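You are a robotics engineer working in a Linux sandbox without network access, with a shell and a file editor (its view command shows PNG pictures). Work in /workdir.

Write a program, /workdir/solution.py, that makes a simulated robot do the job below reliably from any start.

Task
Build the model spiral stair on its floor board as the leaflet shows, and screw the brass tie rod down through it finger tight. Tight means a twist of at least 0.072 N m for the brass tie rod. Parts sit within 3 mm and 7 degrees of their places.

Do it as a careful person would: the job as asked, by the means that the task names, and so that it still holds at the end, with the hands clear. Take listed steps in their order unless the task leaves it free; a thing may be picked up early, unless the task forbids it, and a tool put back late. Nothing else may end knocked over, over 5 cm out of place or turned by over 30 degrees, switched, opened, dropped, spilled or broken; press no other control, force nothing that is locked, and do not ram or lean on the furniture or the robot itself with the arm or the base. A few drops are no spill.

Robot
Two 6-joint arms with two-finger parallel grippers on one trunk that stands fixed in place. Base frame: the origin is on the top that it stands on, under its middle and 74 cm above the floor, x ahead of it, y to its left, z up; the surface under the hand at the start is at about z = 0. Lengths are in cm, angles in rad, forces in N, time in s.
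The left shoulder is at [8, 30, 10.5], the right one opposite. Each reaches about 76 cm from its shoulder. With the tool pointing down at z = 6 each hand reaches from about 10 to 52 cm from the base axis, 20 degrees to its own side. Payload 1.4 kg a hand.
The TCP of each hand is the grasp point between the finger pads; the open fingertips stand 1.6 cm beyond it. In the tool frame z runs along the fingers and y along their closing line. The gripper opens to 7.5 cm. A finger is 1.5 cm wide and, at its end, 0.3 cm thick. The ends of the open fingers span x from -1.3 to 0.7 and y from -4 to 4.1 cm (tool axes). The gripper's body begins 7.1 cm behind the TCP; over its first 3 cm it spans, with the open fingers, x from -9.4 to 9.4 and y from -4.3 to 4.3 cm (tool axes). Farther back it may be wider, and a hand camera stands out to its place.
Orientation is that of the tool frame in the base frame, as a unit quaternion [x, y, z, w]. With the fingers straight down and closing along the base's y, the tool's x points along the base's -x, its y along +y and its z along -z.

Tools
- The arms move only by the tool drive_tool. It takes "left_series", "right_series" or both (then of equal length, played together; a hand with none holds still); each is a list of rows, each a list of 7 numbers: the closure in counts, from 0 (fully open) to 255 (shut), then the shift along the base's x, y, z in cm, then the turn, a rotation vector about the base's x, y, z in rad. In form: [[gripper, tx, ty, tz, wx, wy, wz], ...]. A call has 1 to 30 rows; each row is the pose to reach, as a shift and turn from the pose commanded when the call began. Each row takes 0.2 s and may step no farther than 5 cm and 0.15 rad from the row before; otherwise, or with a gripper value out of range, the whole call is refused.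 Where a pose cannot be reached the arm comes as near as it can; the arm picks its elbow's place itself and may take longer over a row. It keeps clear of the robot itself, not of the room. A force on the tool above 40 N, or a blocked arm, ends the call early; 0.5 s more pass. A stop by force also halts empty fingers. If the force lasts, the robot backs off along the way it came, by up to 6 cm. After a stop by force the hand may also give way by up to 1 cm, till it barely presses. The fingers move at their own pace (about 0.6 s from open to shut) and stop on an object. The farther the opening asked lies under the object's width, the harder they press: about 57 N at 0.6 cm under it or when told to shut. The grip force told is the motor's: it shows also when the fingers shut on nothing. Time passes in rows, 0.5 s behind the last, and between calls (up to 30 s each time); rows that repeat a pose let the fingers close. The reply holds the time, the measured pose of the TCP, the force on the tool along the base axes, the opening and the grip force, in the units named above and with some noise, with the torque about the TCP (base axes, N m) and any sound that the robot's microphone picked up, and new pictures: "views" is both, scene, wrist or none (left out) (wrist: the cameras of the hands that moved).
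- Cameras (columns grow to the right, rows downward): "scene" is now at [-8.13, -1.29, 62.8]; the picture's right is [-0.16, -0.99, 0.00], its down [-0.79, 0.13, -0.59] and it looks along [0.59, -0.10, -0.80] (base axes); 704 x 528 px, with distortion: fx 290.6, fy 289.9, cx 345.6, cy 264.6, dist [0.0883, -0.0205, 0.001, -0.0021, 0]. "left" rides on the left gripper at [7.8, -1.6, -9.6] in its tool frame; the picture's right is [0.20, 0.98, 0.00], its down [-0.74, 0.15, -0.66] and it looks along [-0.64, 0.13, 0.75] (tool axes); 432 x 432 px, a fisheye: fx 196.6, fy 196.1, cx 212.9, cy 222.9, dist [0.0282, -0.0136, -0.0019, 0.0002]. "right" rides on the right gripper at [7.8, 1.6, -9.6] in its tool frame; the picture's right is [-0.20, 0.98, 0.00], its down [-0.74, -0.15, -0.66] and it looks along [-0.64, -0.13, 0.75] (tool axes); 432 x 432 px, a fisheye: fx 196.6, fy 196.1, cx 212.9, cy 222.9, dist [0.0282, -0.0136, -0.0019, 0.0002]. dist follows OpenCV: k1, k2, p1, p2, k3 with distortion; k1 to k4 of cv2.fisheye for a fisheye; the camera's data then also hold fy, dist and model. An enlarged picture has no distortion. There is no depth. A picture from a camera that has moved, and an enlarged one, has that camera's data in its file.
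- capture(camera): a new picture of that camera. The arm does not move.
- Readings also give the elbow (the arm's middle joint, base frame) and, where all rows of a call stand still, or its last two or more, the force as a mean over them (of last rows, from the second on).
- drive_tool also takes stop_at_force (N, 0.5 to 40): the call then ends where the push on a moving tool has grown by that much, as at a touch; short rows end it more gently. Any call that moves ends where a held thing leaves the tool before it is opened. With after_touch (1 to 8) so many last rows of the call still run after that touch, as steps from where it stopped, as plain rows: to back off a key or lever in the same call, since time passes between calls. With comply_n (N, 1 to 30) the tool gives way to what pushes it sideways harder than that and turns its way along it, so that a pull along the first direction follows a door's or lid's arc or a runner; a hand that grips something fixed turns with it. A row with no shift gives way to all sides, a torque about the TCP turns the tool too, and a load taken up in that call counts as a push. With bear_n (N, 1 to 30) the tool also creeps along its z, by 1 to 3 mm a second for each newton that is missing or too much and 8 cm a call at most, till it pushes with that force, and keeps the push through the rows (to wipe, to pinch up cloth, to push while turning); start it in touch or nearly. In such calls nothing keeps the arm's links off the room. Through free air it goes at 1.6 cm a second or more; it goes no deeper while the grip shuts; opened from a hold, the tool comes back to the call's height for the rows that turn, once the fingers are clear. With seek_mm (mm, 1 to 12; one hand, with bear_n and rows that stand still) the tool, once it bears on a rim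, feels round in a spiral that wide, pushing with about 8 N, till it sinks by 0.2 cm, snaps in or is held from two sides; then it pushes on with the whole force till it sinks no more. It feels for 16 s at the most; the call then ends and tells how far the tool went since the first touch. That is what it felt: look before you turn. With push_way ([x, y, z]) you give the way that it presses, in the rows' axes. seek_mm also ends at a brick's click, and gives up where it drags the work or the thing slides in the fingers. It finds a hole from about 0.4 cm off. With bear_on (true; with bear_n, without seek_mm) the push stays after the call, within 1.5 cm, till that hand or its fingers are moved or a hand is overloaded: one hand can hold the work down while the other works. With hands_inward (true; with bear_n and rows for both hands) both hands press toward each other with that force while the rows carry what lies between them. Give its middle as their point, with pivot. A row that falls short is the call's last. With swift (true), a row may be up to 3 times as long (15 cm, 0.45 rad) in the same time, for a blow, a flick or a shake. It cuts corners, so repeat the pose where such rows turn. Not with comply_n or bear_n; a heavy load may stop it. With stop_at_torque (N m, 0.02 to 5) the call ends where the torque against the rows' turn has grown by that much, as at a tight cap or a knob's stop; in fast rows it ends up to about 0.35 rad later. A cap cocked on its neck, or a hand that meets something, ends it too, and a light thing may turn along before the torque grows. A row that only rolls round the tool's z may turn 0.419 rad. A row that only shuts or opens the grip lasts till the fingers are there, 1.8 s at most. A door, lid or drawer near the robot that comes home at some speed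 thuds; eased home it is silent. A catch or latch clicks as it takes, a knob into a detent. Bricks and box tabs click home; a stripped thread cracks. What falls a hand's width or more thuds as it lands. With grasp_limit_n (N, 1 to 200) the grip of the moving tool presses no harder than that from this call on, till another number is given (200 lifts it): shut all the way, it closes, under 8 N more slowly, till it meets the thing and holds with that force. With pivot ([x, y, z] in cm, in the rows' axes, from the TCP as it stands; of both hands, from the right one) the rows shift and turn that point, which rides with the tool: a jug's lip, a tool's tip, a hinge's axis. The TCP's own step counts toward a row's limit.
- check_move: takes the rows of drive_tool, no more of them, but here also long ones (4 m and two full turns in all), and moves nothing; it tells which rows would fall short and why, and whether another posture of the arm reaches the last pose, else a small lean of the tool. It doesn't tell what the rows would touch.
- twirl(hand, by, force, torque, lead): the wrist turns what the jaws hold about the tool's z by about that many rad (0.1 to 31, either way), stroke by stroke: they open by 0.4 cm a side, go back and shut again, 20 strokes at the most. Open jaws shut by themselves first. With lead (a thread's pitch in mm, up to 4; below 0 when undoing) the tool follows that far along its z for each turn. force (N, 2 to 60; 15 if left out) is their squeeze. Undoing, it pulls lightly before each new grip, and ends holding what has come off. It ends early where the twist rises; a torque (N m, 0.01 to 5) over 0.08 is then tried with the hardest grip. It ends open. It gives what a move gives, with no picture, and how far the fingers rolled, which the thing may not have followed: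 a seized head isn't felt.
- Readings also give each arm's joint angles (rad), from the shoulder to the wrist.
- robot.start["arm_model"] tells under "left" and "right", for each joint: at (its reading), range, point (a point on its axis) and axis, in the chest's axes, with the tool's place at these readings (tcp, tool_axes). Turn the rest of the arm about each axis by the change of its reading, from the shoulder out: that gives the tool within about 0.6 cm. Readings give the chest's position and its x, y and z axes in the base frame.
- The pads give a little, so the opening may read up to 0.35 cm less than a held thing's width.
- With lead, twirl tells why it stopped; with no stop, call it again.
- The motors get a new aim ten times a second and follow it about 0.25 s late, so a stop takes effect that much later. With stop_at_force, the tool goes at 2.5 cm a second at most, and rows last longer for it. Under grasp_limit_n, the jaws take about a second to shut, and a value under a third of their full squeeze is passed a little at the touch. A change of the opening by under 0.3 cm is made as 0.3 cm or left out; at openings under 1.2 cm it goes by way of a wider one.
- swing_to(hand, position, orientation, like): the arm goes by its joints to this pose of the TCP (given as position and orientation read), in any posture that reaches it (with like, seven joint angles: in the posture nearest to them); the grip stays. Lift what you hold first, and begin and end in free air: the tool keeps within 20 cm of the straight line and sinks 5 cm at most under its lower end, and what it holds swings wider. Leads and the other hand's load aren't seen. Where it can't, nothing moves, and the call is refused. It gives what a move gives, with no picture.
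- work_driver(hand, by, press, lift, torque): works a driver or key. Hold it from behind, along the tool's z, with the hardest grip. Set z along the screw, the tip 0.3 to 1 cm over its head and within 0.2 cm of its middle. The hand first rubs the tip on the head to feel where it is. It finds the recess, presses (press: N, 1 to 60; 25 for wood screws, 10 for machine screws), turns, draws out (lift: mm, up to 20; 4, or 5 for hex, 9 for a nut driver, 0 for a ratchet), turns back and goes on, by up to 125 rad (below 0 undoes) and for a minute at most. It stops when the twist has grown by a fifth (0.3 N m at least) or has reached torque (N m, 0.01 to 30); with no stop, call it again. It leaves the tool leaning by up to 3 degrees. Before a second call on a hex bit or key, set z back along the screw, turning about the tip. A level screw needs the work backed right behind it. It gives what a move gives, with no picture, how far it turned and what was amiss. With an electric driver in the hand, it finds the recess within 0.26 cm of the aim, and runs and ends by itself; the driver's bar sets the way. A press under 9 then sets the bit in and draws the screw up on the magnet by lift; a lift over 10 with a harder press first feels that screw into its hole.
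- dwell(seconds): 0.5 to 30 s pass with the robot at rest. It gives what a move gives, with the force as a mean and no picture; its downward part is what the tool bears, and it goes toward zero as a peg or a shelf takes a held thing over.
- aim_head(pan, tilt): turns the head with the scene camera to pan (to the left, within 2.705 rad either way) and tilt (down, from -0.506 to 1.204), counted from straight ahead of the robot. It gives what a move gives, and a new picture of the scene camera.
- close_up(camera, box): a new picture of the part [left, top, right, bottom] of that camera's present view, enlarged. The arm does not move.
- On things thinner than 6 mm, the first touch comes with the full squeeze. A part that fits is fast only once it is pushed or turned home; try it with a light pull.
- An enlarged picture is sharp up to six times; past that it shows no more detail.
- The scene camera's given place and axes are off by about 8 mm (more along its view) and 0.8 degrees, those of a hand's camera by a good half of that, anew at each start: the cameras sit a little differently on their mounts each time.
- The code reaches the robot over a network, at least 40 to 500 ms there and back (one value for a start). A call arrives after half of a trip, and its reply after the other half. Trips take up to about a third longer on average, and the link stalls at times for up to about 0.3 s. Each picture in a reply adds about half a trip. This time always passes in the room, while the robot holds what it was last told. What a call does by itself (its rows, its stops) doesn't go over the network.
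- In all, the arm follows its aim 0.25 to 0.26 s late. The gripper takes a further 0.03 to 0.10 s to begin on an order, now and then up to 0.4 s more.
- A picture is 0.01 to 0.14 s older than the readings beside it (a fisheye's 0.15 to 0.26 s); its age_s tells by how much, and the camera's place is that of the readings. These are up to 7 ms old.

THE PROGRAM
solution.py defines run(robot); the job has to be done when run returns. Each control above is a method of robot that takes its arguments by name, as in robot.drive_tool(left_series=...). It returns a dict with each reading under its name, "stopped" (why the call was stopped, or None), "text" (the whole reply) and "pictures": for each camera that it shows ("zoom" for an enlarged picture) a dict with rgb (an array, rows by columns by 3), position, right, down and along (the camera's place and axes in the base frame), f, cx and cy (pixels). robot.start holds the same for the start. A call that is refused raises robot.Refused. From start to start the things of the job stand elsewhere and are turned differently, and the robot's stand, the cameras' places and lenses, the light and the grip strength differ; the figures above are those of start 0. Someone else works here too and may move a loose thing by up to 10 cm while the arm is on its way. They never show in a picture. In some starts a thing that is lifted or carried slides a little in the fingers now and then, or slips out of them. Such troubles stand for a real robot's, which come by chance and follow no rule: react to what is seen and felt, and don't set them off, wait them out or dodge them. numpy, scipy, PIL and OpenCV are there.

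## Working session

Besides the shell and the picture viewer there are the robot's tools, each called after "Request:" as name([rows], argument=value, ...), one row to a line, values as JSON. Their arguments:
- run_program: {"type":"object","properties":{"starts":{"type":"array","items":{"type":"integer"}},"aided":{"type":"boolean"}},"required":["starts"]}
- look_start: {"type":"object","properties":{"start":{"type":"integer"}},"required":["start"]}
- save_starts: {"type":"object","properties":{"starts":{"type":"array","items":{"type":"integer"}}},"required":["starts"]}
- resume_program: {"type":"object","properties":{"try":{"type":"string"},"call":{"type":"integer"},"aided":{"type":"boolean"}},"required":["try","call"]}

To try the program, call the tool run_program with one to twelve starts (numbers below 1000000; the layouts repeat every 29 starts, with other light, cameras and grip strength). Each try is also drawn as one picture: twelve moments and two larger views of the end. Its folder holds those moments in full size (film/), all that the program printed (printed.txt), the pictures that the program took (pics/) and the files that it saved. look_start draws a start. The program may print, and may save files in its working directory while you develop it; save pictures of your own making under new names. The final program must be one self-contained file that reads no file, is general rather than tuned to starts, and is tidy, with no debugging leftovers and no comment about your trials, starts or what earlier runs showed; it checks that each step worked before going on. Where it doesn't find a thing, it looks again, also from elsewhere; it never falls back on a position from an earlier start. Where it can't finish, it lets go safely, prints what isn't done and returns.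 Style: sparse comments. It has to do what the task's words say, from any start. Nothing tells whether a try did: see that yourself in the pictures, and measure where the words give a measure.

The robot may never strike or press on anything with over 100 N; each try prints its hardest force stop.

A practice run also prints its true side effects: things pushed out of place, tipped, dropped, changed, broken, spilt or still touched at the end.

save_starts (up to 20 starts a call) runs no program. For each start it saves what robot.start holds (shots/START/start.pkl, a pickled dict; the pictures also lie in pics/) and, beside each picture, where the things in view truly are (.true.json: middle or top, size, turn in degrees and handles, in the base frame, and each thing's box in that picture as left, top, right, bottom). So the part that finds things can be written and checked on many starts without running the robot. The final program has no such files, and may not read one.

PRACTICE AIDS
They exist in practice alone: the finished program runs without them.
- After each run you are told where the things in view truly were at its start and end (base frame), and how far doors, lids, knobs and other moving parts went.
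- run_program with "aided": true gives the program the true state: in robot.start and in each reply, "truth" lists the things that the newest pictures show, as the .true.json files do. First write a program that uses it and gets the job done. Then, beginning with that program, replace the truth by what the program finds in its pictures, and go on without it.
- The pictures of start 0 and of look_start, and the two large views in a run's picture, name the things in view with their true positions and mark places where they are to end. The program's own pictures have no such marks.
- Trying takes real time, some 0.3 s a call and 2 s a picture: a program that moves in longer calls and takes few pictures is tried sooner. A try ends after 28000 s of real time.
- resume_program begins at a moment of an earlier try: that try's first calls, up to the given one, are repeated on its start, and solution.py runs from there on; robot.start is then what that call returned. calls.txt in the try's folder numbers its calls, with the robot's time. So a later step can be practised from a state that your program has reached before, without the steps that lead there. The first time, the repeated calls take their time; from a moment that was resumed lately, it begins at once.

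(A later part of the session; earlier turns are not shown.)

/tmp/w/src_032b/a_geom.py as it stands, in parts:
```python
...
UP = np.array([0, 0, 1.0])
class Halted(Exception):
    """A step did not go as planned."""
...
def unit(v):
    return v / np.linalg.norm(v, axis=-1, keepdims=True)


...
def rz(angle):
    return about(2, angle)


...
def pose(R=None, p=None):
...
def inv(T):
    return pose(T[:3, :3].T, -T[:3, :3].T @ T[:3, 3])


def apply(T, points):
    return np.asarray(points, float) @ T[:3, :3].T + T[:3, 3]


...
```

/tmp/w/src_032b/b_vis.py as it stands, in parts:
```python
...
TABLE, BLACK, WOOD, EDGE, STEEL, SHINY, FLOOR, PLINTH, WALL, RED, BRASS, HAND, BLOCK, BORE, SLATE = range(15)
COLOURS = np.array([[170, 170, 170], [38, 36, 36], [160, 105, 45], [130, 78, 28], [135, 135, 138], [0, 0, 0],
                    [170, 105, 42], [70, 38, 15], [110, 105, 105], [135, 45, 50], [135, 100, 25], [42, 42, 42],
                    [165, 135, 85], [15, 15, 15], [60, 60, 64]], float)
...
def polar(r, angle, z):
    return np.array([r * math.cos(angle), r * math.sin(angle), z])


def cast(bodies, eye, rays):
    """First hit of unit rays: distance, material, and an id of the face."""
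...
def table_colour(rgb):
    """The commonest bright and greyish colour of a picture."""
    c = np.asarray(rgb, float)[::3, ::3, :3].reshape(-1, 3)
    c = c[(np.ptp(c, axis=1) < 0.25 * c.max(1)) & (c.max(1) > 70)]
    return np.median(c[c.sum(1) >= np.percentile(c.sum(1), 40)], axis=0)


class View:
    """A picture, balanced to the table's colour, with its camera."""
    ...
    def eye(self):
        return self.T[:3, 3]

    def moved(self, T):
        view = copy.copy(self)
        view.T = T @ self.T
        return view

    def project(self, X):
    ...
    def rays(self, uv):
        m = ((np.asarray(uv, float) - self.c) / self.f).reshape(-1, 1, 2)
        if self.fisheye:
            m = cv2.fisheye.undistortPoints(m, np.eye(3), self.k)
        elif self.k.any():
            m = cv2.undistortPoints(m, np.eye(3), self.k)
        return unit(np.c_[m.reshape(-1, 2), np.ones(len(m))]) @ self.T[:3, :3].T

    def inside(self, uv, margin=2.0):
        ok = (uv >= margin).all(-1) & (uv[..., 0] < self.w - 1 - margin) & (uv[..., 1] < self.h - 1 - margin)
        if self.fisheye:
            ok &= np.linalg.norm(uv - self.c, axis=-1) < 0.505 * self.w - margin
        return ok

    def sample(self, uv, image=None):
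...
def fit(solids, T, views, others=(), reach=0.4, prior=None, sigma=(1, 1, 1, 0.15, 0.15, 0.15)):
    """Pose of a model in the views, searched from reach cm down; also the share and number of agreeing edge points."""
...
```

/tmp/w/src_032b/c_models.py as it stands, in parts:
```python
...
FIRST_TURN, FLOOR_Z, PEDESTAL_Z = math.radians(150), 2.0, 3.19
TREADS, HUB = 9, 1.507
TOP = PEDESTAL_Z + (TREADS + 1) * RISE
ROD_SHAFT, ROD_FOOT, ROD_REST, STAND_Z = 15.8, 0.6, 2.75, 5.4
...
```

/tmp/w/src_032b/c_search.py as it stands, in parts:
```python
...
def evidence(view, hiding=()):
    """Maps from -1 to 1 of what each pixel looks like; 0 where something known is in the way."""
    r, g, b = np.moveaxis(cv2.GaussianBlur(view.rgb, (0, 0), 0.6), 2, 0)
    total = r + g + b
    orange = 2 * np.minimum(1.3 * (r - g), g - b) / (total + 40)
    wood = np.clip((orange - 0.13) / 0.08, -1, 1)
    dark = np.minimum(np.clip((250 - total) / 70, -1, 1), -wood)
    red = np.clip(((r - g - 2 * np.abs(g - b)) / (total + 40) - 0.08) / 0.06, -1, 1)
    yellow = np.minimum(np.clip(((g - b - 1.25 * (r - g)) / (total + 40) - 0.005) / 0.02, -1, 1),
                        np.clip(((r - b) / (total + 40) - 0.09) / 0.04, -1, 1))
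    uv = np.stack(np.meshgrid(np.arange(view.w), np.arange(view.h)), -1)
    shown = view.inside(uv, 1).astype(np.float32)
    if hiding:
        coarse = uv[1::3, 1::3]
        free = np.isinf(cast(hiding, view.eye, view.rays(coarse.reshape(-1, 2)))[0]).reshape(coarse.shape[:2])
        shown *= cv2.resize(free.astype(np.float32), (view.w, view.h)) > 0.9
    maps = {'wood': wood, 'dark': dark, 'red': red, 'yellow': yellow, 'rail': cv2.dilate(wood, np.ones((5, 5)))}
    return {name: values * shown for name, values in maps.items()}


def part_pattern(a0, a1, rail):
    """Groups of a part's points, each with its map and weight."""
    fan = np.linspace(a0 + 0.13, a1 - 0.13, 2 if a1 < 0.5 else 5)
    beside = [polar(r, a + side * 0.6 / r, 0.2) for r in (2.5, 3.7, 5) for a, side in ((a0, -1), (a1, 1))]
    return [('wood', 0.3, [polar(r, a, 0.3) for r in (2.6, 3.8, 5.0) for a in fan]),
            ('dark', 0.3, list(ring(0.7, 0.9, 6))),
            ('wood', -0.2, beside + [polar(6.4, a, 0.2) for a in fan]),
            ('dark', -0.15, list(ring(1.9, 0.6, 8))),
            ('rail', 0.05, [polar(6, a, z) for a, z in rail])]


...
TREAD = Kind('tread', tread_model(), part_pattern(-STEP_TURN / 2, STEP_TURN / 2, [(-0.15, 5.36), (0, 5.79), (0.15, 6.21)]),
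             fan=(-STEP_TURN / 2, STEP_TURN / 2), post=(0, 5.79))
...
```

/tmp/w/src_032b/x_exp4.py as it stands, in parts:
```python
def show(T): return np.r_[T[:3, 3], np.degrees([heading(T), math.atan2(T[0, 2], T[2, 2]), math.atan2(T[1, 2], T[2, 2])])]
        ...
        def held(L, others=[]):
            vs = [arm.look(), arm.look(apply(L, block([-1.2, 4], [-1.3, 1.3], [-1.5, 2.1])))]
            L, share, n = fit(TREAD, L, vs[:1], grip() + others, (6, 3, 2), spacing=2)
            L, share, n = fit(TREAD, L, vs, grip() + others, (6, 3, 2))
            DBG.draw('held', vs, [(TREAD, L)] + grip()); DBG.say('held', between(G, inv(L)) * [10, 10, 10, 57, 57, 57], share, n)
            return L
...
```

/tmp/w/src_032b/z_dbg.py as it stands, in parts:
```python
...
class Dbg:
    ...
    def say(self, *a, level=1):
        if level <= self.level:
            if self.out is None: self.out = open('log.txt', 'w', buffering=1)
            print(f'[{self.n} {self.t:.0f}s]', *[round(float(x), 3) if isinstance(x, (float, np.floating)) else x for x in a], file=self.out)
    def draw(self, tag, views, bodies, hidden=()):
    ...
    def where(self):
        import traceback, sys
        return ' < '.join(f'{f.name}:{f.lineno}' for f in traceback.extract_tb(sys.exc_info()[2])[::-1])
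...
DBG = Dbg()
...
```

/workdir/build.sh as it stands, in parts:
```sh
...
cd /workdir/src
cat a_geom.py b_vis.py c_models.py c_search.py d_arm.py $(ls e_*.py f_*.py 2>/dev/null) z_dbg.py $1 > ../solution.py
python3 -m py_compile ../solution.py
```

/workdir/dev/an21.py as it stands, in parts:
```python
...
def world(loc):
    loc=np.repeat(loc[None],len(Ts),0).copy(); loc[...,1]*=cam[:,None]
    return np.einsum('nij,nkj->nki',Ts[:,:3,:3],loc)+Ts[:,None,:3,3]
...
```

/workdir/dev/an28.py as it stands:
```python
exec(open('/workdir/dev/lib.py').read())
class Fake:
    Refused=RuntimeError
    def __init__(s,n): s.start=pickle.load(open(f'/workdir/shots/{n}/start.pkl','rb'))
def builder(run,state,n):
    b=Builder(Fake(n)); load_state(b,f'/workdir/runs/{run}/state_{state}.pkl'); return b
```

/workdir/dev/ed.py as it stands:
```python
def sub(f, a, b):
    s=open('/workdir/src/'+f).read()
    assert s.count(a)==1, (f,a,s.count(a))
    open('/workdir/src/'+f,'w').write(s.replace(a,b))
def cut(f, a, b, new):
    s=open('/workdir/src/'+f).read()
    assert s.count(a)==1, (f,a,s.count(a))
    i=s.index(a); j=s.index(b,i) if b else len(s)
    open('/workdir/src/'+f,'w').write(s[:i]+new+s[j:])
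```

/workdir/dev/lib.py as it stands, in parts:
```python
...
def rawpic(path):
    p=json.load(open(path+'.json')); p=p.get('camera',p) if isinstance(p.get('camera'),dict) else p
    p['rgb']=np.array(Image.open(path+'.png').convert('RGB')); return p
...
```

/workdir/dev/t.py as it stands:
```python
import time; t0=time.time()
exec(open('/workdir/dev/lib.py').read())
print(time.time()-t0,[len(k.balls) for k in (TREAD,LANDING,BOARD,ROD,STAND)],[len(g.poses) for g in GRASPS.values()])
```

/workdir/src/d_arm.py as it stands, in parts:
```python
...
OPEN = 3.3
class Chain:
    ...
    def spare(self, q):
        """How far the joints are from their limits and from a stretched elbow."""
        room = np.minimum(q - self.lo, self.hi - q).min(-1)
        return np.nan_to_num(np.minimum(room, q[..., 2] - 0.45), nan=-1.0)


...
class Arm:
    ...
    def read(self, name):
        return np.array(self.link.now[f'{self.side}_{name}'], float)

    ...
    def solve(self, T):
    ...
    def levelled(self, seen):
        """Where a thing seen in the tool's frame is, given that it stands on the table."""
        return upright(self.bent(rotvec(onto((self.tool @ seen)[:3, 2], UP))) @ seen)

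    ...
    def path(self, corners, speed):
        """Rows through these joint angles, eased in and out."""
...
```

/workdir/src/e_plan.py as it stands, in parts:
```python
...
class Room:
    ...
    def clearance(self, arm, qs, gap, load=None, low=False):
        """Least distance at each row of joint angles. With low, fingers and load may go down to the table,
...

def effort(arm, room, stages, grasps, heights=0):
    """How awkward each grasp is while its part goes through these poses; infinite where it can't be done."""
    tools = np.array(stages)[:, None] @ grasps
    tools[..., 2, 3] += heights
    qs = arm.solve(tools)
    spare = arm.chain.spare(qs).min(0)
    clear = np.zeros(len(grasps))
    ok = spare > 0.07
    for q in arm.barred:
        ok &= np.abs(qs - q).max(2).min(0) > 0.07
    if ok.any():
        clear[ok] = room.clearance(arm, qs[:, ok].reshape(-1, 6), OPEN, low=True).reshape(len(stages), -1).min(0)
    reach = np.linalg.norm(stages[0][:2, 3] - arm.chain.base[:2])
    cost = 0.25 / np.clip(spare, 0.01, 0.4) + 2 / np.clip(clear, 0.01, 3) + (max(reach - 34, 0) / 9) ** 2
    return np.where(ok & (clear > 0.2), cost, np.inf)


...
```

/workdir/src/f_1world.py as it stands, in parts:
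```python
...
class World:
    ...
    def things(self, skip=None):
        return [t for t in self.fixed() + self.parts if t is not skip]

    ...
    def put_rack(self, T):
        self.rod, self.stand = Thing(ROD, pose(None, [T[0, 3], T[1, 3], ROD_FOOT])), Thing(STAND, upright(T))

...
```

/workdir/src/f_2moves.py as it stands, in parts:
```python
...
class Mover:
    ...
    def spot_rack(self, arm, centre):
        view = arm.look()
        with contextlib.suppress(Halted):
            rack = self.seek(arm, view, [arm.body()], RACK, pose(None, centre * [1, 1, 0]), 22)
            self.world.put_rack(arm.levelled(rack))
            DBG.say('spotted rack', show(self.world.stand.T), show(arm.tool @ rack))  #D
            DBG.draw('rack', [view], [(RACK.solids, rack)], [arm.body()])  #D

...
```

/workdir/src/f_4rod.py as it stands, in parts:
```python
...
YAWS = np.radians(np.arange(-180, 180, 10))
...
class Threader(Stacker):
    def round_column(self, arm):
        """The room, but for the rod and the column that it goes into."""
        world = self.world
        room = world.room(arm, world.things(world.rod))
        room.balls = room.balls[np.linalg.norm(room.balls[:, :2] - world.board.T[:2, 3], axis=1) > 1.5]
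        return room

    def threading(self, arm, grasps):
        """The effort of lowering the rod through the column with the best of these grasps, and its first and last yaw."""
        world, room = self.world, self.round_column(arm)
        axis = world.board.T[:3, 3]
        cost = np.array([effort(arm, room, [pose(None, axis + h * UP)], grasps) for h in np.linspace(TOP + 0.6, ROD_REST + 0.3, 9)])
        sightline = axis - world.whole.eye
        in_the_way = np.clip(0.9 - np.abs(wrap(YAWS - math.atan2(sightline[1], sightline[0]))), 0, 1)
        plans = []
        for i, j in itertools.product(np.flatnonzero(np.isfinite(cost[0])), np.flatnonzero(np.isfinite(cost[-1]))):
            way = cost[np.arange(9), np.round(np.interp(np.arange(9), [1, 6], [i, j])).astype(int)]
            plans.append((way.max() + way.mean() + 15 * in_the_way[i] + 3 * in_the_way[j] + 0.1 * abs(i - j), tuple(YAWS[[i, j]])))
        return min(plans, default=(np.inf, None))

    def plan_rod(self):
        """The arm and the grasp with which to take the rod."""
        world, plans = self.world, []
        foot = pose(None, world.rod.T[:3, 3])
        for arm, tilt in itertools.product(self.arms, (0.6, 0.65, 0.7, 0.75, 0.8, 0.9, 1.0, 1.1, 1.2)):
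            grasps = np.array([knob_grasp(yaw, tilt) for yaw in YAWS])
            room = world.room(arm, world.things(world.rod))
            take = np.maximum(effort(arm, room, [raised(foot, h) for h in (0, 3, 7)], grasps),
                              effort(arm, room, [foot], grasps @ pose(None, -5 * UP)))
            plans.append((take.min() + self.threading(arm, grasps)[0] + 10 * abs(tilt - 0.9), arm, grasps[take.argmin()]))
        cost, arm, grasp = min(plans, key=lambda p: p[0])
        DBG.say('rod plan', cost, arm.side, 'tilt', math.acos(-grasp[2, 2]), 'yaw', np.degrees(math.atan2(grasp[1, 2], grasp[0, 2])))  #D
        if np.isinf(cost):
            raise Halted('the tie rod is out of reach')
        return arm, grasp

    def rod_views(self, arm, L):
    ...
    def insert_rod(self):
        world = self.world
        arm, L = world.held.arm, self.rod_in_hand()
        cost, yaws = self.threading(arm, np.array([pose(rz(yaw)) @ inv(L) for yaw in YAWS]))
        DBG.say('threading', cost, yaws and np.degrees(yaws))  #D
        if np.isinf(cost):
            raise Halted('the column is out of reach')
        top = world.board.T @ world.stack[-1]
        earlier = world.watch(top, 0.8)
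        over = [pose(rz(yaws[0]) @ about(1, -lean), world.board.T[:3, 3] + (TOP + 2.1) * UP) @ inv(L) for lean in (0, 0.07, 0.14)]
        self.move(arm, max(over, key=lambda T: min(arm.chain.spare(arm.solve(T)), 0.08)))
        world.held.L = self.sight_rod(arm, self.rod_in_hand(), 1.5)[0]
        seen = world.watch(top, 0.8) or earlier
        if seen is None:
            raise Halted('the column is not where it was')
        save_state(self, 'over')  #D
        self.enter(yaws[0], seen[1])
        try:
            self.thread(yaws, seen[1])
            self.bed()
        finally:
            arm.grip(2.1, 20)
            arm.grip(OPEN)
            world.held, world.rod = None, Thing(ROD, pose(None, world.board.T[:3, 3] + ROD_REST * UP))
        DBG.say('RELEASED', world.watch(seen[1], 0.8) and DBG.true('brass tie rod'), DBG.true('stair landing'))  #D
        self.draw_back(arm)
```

```bash
cd /workdir && ls runs/034_start12/state* | tail -3; cat > dev/an39.py <<'E'
exec(open('/workdir/dev/an28.py').read())
b=builder('034_start12','0409',12); w=b.world
arm=b.arms[0]; L=w.held.L
print(show(inv(L)), apply(L,[0,0,ROD_SHAFT+0.8]), math.acos(-inv(L)[2,2]))
grasps=np.array([pose(rz(yaw)) @ inv(L) for yaw in YAWS]); r2=b.round_column(arm)
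print(np.degrees(YAWS[13:23]))
for h in (TOP+0.6,TOP-0.6,ROD_REST+1,ROD_REST+0.3,ROD_REST):
    q=arm.solve(pose(None,w.board.T[:3,3]+h*UP)@grasps)
    print(h,'spare',arm.chain.spare(q)[13:23],'clear',r2.clearance(arm,q[13:23],OPEN,low=True),r2.clearance(arm,q[15:21],2.3,low=True))
print(arm.errors[-3:])
E
python3 dev/an39.py; ls runs/034_start16/film | tail -3; ls runs/034_start16/pics | tail -4
```

```text
runs/034_start12/state_0436.pkl
runs/034_start12/state_0445.pkl
runs/034_start12/state_0454.pkl
[ -0.54  -0.03  17.22   0.11 137.84 180.  ] [0.02 0.03 0.82] 0.7357835277766945
[-50. -40. -30. -20. -10.   0.  10.  20.  30.  40.]
18.69 spare [-1.   -0.15 -0.03  0.03  0.05  0.03 -0.03 -0.16 -1.   -1.  ] clear [nan  4.  4.  4.  4.  4.  4.  4. nan nan] [4. 4. 4. 4. 4. 4.]
17.49 spare [-0.21 -0.04  0.06  0.11  0.13  0.11  0.06 -0.05 -0.21 -1.  ] clear [ 4.  4.  4.  4.  4.  4.  4.  4.  4. nan] [4. 4. 4. 4. 4. 4.]
3.75 spare [0.51 0.61 0.68 0.72 0.73 0.72 0.68 0.61 0.5  0.37] clear [0.47 0.45 0.53 0.53 0.91 1.13 0.83 0.53 0.52 0.49] [0.6  0.53 0.91 1.13 0.83 0.58]
3.05 spare [0.54 0.64 0.7  0.74 0.76 0.75 0.71 0.63 0.53 0.4 ] clear [-0.12 -0.18 -0.    0.01  0.44  0.6   0.22 -0.03 -0.07 -0.06] [0.13 0.02 0.44 0.6  0.24 0.11]
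2.75 spare [0.55 0.65 0.72 0.76 0.77 0.76 0.72 0.65 0.54 0.41] clear [-0.26 -0.21 -0.2  -0.19  0.24  0.4   0.02 -0.23 -0.27 -0.2 ] [ 0.02 -0.18  0.24  0.4   0.04  0.01]
[[ 0.2   0.74 -0.35  0.04 -0.03  0.01]
 [-0.89  0.76 -0.23  0.02 -0.03 -0.01]
 [-1.77 -0.99 -0.53 -0.01 -0.04  0.01]]
09_548s.png
10_647s.png
11_729s.png
611_left.json
611_left.png
614_left.json
614_left.png
```

View /workdir/runs/034_start16/film.png

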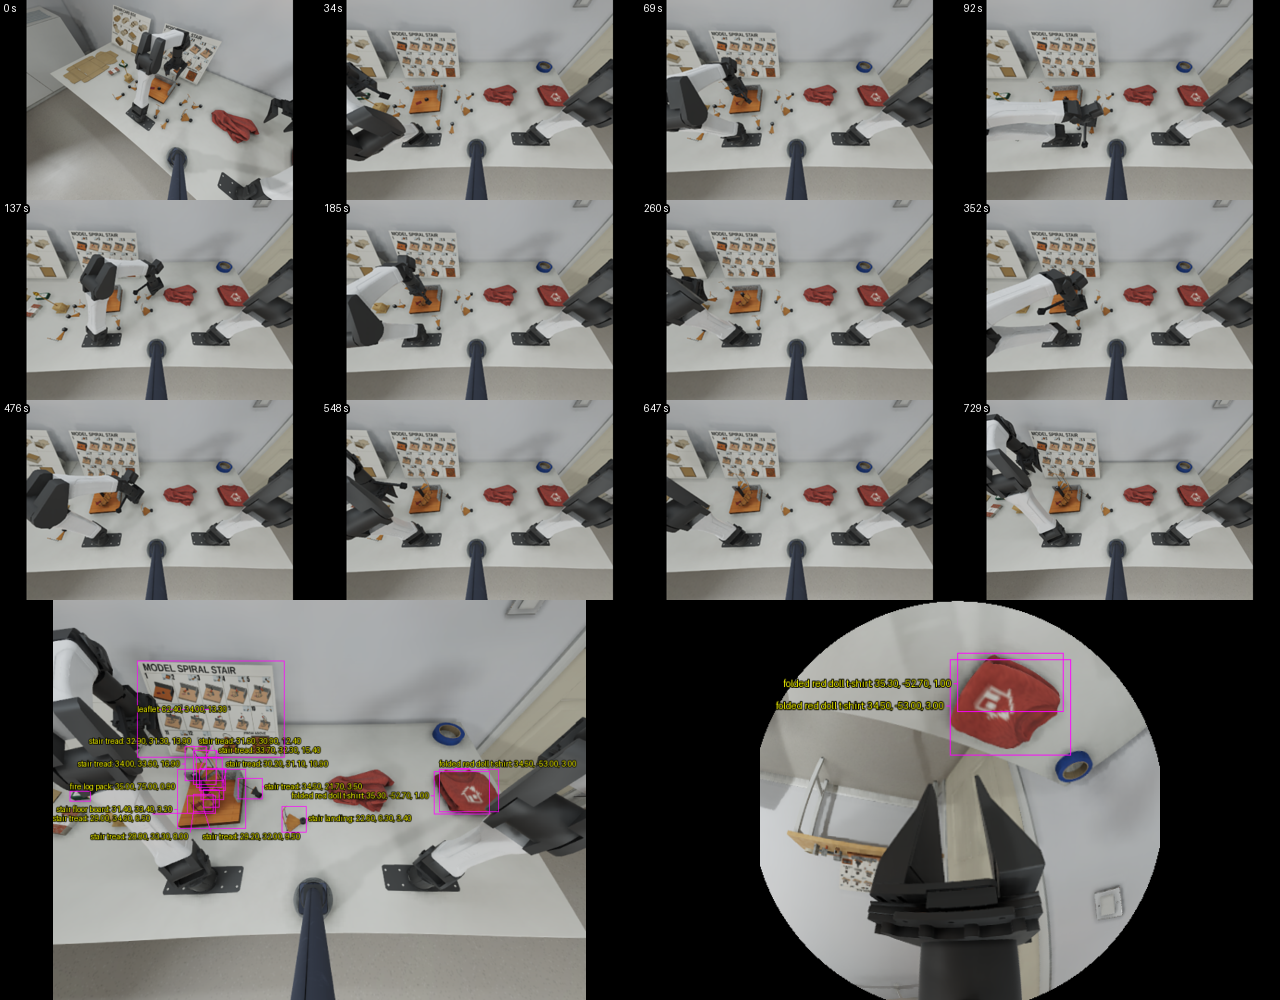

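```bash
cd /workdir && cat > dev/an40.py <<'E'
exec(open('/workdir/dev/lib.py').read())
run=sys.argv[1]; P=np.array(eval(sys.argv[2]),float); first=int(sys.argv[3])
crops=[]
for f in sorted(glob.glob(f'/workdir/runs/{run}/pics/*.json')):
    name=os.path.basename(f)[:-5]
    if 'true' in name or int(name.split('_')[0])<first: continue
    p=rawpic(f[:-5]); v=View(p,COLOURS[TABLE])
    if (P-v.eye)@v.T[:3,2]<0: continue
    uv=v.project(P); per=v.f[0]/np.linalg.norm(P-v.eye)
    if v.inside(uv,20) and per>7:
        k=300/(14*per); M=np.array([[k,0,150-k*uv[0]],[0,k,150-k*uv[1]]])
        im=cv2.warpAffine(p['rgb'][:,:,::-1].copy(),M,(300,300),flags=cv2.INTER_CUBIC)
        cv2.putText(im,name+' %.0f'%per,(3,14),0,0.45,(0,255,255),1); crops.append((per,im))
crops=[c[1] for c in crops][:int(sys.argv[4])]
while len(crops)%4: crops.append(np.zeros((300,300,3),np.uint8))
cv2.imwrite('/tmp/w/m.png',np.vstack([np.hstack(crops[i:i+4]) for i in range(0,len(crops),4)]))
E
python3 dev/an40.py 034_start16 "[34,22,2.5]" 430 8
```

```text
(no output)
```

View /tmp/w/m.png

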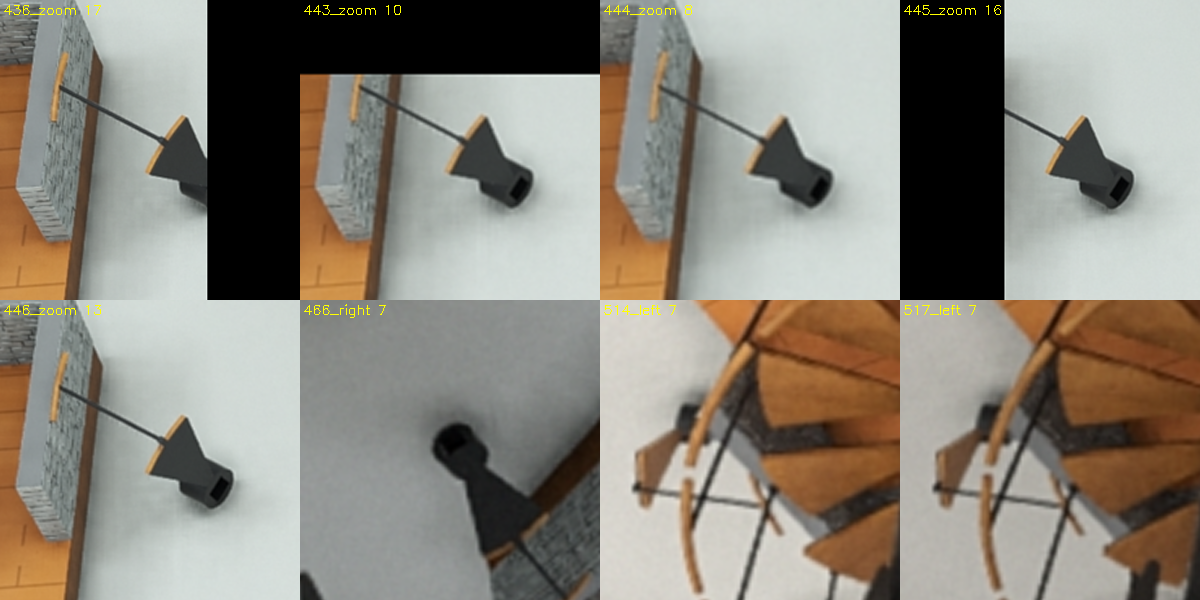

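```bash
cd /workdir && python3 - <<'E'
exec(open('/workdir/dev/ed.py').read())
f='e_plan.py'
sub(f,'''def effort(arm, room, stages, grasps, heights=0):
    """How awkward each grasp is while its part goes through these poses; infinite where it can't be done."""''','''def effort(arm, room, stages, grasps, heights=0, leeway=0):
    """How awkward each grasp is while its part goes through these poses; infinite where it can't be done.
    Leeway, from 0 to 1, gives up the margins."""''')
sub(f,"spare = arm.chain.spare(qs).min(0)\n","spare = arm.chain.spare(qs).min(0) + 0.1 * leeway\n")
sub(f,"low=True).reshape(len(stages), -1).min(0)\n","low=True).reshape(len(stages), -1).min(0) + 0.45 * leeway\n")
f='f_4rod.py'
sub(f,"def threading(self, arm, grasps):","def threading(self, arm, grasps, leeway):")
sub(f,"[pose(None, axis + h * UP)], grasps) for h in","[pose(None, axis + h * UP)], grasps, 0, leeway) for h in")
sub(f,"    def plan_rod(self):","    def plan_rod(self, leeway=0.0):")
sub(f,"self.threading(arm, grasps)[0]","self.threading(arm, grasps, leeway)[0]")
sub(f,'''        if np.isinf(cost):
            raise Halted('the tie rod is out of reach')
        return arm, grasp
''','''        if np.isinf(cost) and leeway > 0.5:
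            raise Halted('the tie rod is out of reach')
        return self.plan_rod(leeway + 0.4) if np.isinf(cost) else (arm, grasp)
''')
sub(f,'''        cost, yaws = self.threading(arm, np.array([pose(rz(yaw)) @ inv(L) for yaw in YAWS]))
        DBG.say('threading', cost, yaws and np.degrees(yaws))  #D
        if np.isinf(cost):
''','''        grasps = np.array([pose(rz(yaw)) @ inv(L) for yaw in YAWS])
        yaws = next(filter(None, (self.threading(arm, grasps, leeway)[1] for leeway in (0, 0.3, 0.6, 1, 1.3))), None)
        DBG.say('threading', yaws and np.degrees(yaws))  #D
        if yaws is None:
''')
sub('f_2moves.py',"self.world.put_rack(arm.levelled(rack))","self.world.put_rack(arm.tool @ rack)")

# ---- fallen parts: evidence and search
f='c_search.py'
cut(f,"    uv = np.stack(np.meshgrid(np.arange(view.w)","\n\ndef part_pattern",'''    uv = np.stack(np.meshgrid(np.arange(view.w), np.arange(view.h)), -1)
    coarse = uv[1::3, 1::3]
    material = cast(hiding, view.eye, view.rays(coarse.reshape(-1, 2)))[1].reshape(coarse.shape[:2])
    table, ground = (view.inside(uv, 1) & (cv2.resize(np.float32(np.isin(material, free)), (view.w, view.h)) > 0.9)
                     for free in ([TABLE], [TABLE, FLOOR, RED]))
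    thin = np.clip(cv2.morphologyEx(total, cv2.MORPH_BLACKHAT, np.ones((7, 7))) / (total + 60) * 3 - 0.6, -0.5, 1)
    maps = {'wood': wood, 'dark': dark, 'red': red, 'yellow': yellow, 'rail': cv2.dilate(wood, np.ones((5, 5)))}
    return {'steel': dark * ground, 'post': cv2.dilate(thin, np.ones((5, 5))) * ground, **{name: m * table for name, m in maps.items()}}
''')
s=open('/workdir/src/'+f).read()
s+='''

def likeness(kind, R, hubs, view, maps):
    """How much of the picture a part would account for with each of these turns and places of its hub's middle."""
    def mean(name, points):
        return view.sample(view.project(hubs[:, None] + (points - HUB_MIDDLE) @ R.transpose(0, 2, 1)), maps[name]).mean(1)

    plate, rail = np.array(kind.pattern[0][2]), np.array(kind.pattern[-1][2])
    facing = (unit(view.eye - hubs) * R[:, :, 2]).sum(1)
    area = 1.5 + np.abs(facing) * 12 * np.ptp(kind.fan)
    return (area * np.where(facing > 0, mean('wood', plate), mean('steel', plate)) + 2 * mean('rail', rail)
            + 4 * mean('steel', HUB_MIDDLE + 0.65 * np.vstack([np.eye(3), -np.eye(3)]))
            + 3 * mean('post', np.linspace(polar(6, kind.post[0], 0.8), polar(6, kind.post[0], 5), 6)))


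def search_fallen(kind, view, maps, spot, most=10):
    """Best poses, with their scores, of a part that lies anyhow with its hub or the underside of its plate at this spot."""
    rng, n, kept, tries = np.random.default_rng(0), 6000, 60, 40
    R = Rotation.from_quat(rng.normal(size=(n, 4))).as_matrix()
    hubs = spot - R @ polar(3.5, np.mean(kind.fan), -0.7) * (rng.random((n, 1)) < 0.3)
    best = np.argsort(-likeness(kind, R, hubs, view, maps))[:kept]
    for spread in (0.3, 0.25, 0.18, 0.12, 0.08, 0.05):
        size = spread * (np.arange(kept * tries) % tries > 0)[:, None]
        R = Rotation.from_rotvec(rng.normal(size=(kept * tries, 3)) * size).as_matrix() @ np.repeat(R[best], tries, 0)
        hubs = np.repeat(hubs[best], tries, 0) + rng.normal(size=(kept * tries, 2)) * 1.5 * size @ view.T[:3, :2].T
        score = likeness(kind, R, hubs, view, maps)
        best = score.reshape(kept, tries).argmax(1) + np.arange(kept) * tries
    found = []
    for i in best[np.argsort(-score[best])]:
        if all(np.linalg.norm(T[:3, :3] - R[i]) > 0.35 for _, T in found):
            found.append((score[i], pose(R[i], hubs[i] - R[i] @ HUB_MIDDLE)))
    return found[:most]


def dark_spots(view, maps, low, high, most=4):
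    """Places between two corners of the table where something dark and about as large as a hub may lie."""
    x, y = np.meshgrid(np.arange(low[0] - 4, high[0] + 4, 0.25), np.arange(low[1] - 4, high[1] + 4, 0.25))
    places = np.stack([x, y, np.full(x.shape, 1.5)], -1)
    dark = np.maximum(view.sample(view.project(places), maps['steel']), 0)
    blob = cv2.GaussianBlur(dark, (0, 0), 2) - 1.2 * cv2.GaussianBlur(dark, (0, 0), 10)
    peaks = (blob == cv2.dilate(blob, np.ones((13, 13)))) & (blob > 0.3) & ((places[..., :2] > low) & (places[..., :2] < high)).all(-1)
    return places[peaks][np.argsort(-blob[peaks])[:most]]
'''
open('/workdir/src/'+f,'w').write(s)
sub('c_models.py',"TOP = PEDESTAL_Z","HUB_MIDDLE = HUB / 2 * UP\nTOP = PEDESTAL_Z")
E
cat > dev/an41.py <<'E'
exec(open('/workdir/dev/an28.py').read())
import time
run='034_start16'
b=builder(run,'0475',16); w=b.world
white=table_colour(rawpic(f'/workdir/runs/{run}/pics/000_scene')['rgb'])
for name in sys.argv[1:]:
    cam='scene' if 'zoom' in name else name.split('_')[1]
    v=View(rawpic(f'/workdir/runs/{run}/pics/'+name),table_colour(rawpic(f'/workdir/runs/{run}/pics/000_{cam}')['rgb']))
    if cam=='scene': v=v.moved(w.scene_fix)
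    hiding=[t.body for t in w.things()]
    t=time.time(); maps=evidence(v,hiding); spots=dark_spots(v,maps,(20,10),(45,35)); print(name,spots,time.time()-t)
    for spot in spots[:2]:
        t=time.time(); c=search_fallen(TREAD,v,maps,spot); t1=time.time()-t
        res=[]
        for sc,T in c:
            T2,share,agree=fit(TREAD.solids,T,[v],hiding,0.7,sigma=(1,1,1,.3,.3,.3))
            res.append((agree*share,T2)); print('  %.1f'%sc,T[:3,2],T[:3,3],'->',T2[:3,2],T2[:3,3],'%.2f'%share,agree)
        print(t1,time.time()-t)
        DBG.n+=1; DBG.draw('f',[v],[(TREAD.solids,max(res,key=lambda r:r[0])[1])],hiding)
E
rm -f /tmp/w/d0*; python3 dev/an41.py 444_zoom 446_zoom 466_right; ls /tmp/w/d0*
```

```text
444_zoom [[33.25 19.75  1.5 ]] 0.09786319732666016
  11.4 [ 0.65  0.76 -0.02] [34.48 19.66 -1.51] -> [ 0.51  0.86 -0.01] [34.67 19.94 -1.35] 1.00 85
  10.7 [ 0.43  0.9  -0.08] [32.58 18.74  1.35] -> [0.5  0.87 0.01] [32.98 19.14  1.27] 0.98 120
  9.5 [0.42 0.89 0.16] [35.12 20.52 -0.9 ] -> [ 0.51  0.86 -0.01] [34.71 19.96 -1.37] 1.00 84
  8.4 [0.18 0.97 0.16] [33.86 19.61  1.84] -> [0.5  0.87 0.01] [33.1  19.19  1.14] 0.93 106
  8.0 [-0.12  0.95 -0.28] [33.38 18.55  1.74] -> [-0.12  0.98 -0.17] [33.24 18.79  1.71] 0.30 30
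  7.7 [0.36 0.92 0.13] [32.11 19.1   4.89] -> [0.41 0.9  0.14] [31.9  19.4   4.92] 0.35 35
  7.6 [-0.35  0.9  -0.27] [33.41 18.73  1.64] -> [-0.35  0.88 -0.31] [33.31 18.96  1.68] 0.32 33
  7.5 [0.33 0.81 0.48] [31.95 19.24  4.69] -> [0.23 0.85 0.48] [31.85 19.29  4.7 ] 0.53 35
  7.4 [-0.21 -0.34 -0.92] [33.04 19.74  1.96] -> [-0.18 -0.38 -0.91] [33.14 19.69  1.99] 0.36 28
  7.0 [0.91 0.37 0.19] [33.79 20.49  2.11] -> [0.85 0.47 0.21] [33.65 20.61  2.02] 0.45 47
0.05330395698547363 0.19382500648498535
446_zoom [[33.25 19.75  1.5 ]] 0.08693695068359375
  11.3 [ 0.54  0.83 -0.17] [34.4  19.51 -1.6 ] -> [ 0.51  0.86 -0.02] [34.35 19.76 -0.9 ] 0.97 145
  9.9 [0.55 0.82 0.14] [33.03 19.2   1.51] -> [ 0.5   0.87 -0.01] [33.12 19.2   0.96] 1.00 194
  9.9 [0.31 0.95 0.04] [34.75 20.08 -1.16] -> [ 0.51  0.86 -0.02] [34.33 19.75 -0.87] 0.97 147
  7.6 [-0.08  0.97 -0.22] [33.33 18.52  1.68] -> [-0.19  0.96 -0.2 ] [33.46 18.76  1.66] 0.31 49
  7.6 [-0.14  0.92 -0.36] [32.95 18.72  1.52] -> [-0.22  0.93 -0.31] [33.02 19.05  1.7 ] 0.30 44
  7.0 [-0.39  0.86 -0.32] [33.74 19.07  1.86] -> [-0.4   0.85 -0.34] [33.4  18.94  1.58] 0.30 46
  6.9 [-0.15 -0.44 -0.88] [33.25 19.5   2.1 ] -> [-0.09 -0.54 -0.84] [33.01 19.51  1.76] 0.40 49
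  6.5 [0.39 0.79 0.48] [33.54 20.18  1.5 ] -> [0.23 0.83 0.5 ] [33.75 20.31  1.74] 0.54 50
  6.2 [0.83 0.5  0.25] [31.89 19.58  4.7 ] -> [0.87 0.48 0.14] [32.14 19.9   4.92] 0.31 47
  5.9 [0.26 0.94 0.21] [31.58 18.81  4.63] -> [0.31 0.92 0.23] [31.69 18.66  4.78] 0.21 29
0.05156874656677246 0.2782561779022217
466_right [[34.5  22.75  1.5 ]] 0.04305839538574219
  7.8 [-0.11  0.89 -0.44] [31.16 22.87  2.72] -> [-0.17  0.87 -0.46] [30.96 22.91  2.54] 0.44 20
  7.7 [-0.64  0.7  -0.3 ] [34.87 22.41  1.53] -> [-0.7   0.64 -0.31] [35.14 22.52  1.83] 0.80 16
  7.5 [-0.58  0.81 -0.1 ] [34.9  22.42  1.65] -> [-0.62  0.77 -0.11] [35.02 22.38  1.73] 0.64 13
  7.2 [0.34 0.93 0.16] [34.02 22.37  5.06] -> [0.3  0.94 0.18] [33.61 22.71  5.22] 0.55 28
  7.1 [0.1  0.89 0.45] [36.86 23.65 -0.89] -> [0.06 0.85 0.53] [36.61 23.93 -0.82] 0.38 24
  7.0 [-0.49  0.87 -0.02] [37.17 23.57 -0.17] -> [-0.47  0.88 -0.08] [37.03 23.81 -0.1 ] 0.44 15
  6.9 [0.67 0.66 0.34] [34.14 22.15  4.53] -> [0.63 0.69 0.35] [34.1  22.34  4.68] 0.55 24
  6.9 [-0.24  0.89  0.4 ] [34.53 22.53  1.06] -> [-0.23  0.9   0.38] [34.77 22.5   1.32] 0.46 13
  6.8 [-0.29  0.94  0.18] [34.75 21.88  1.35] -> [-0.31  0.93  0.21] [34.86 22.08  1.48] 0.36 23
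  6.8 [0.23 0.96 0.18] [32.32 22.66  4.39] -> [0.21 0.96 0.2 ] [32.22 22.83  4.42] 0.40 20
0.05002999305725098 0.17809748649597168
/tmp/w/d0001_f.jpg
/tmp/w/d0002_f.jpg
/tmp/w/d0003_f.jpg
```

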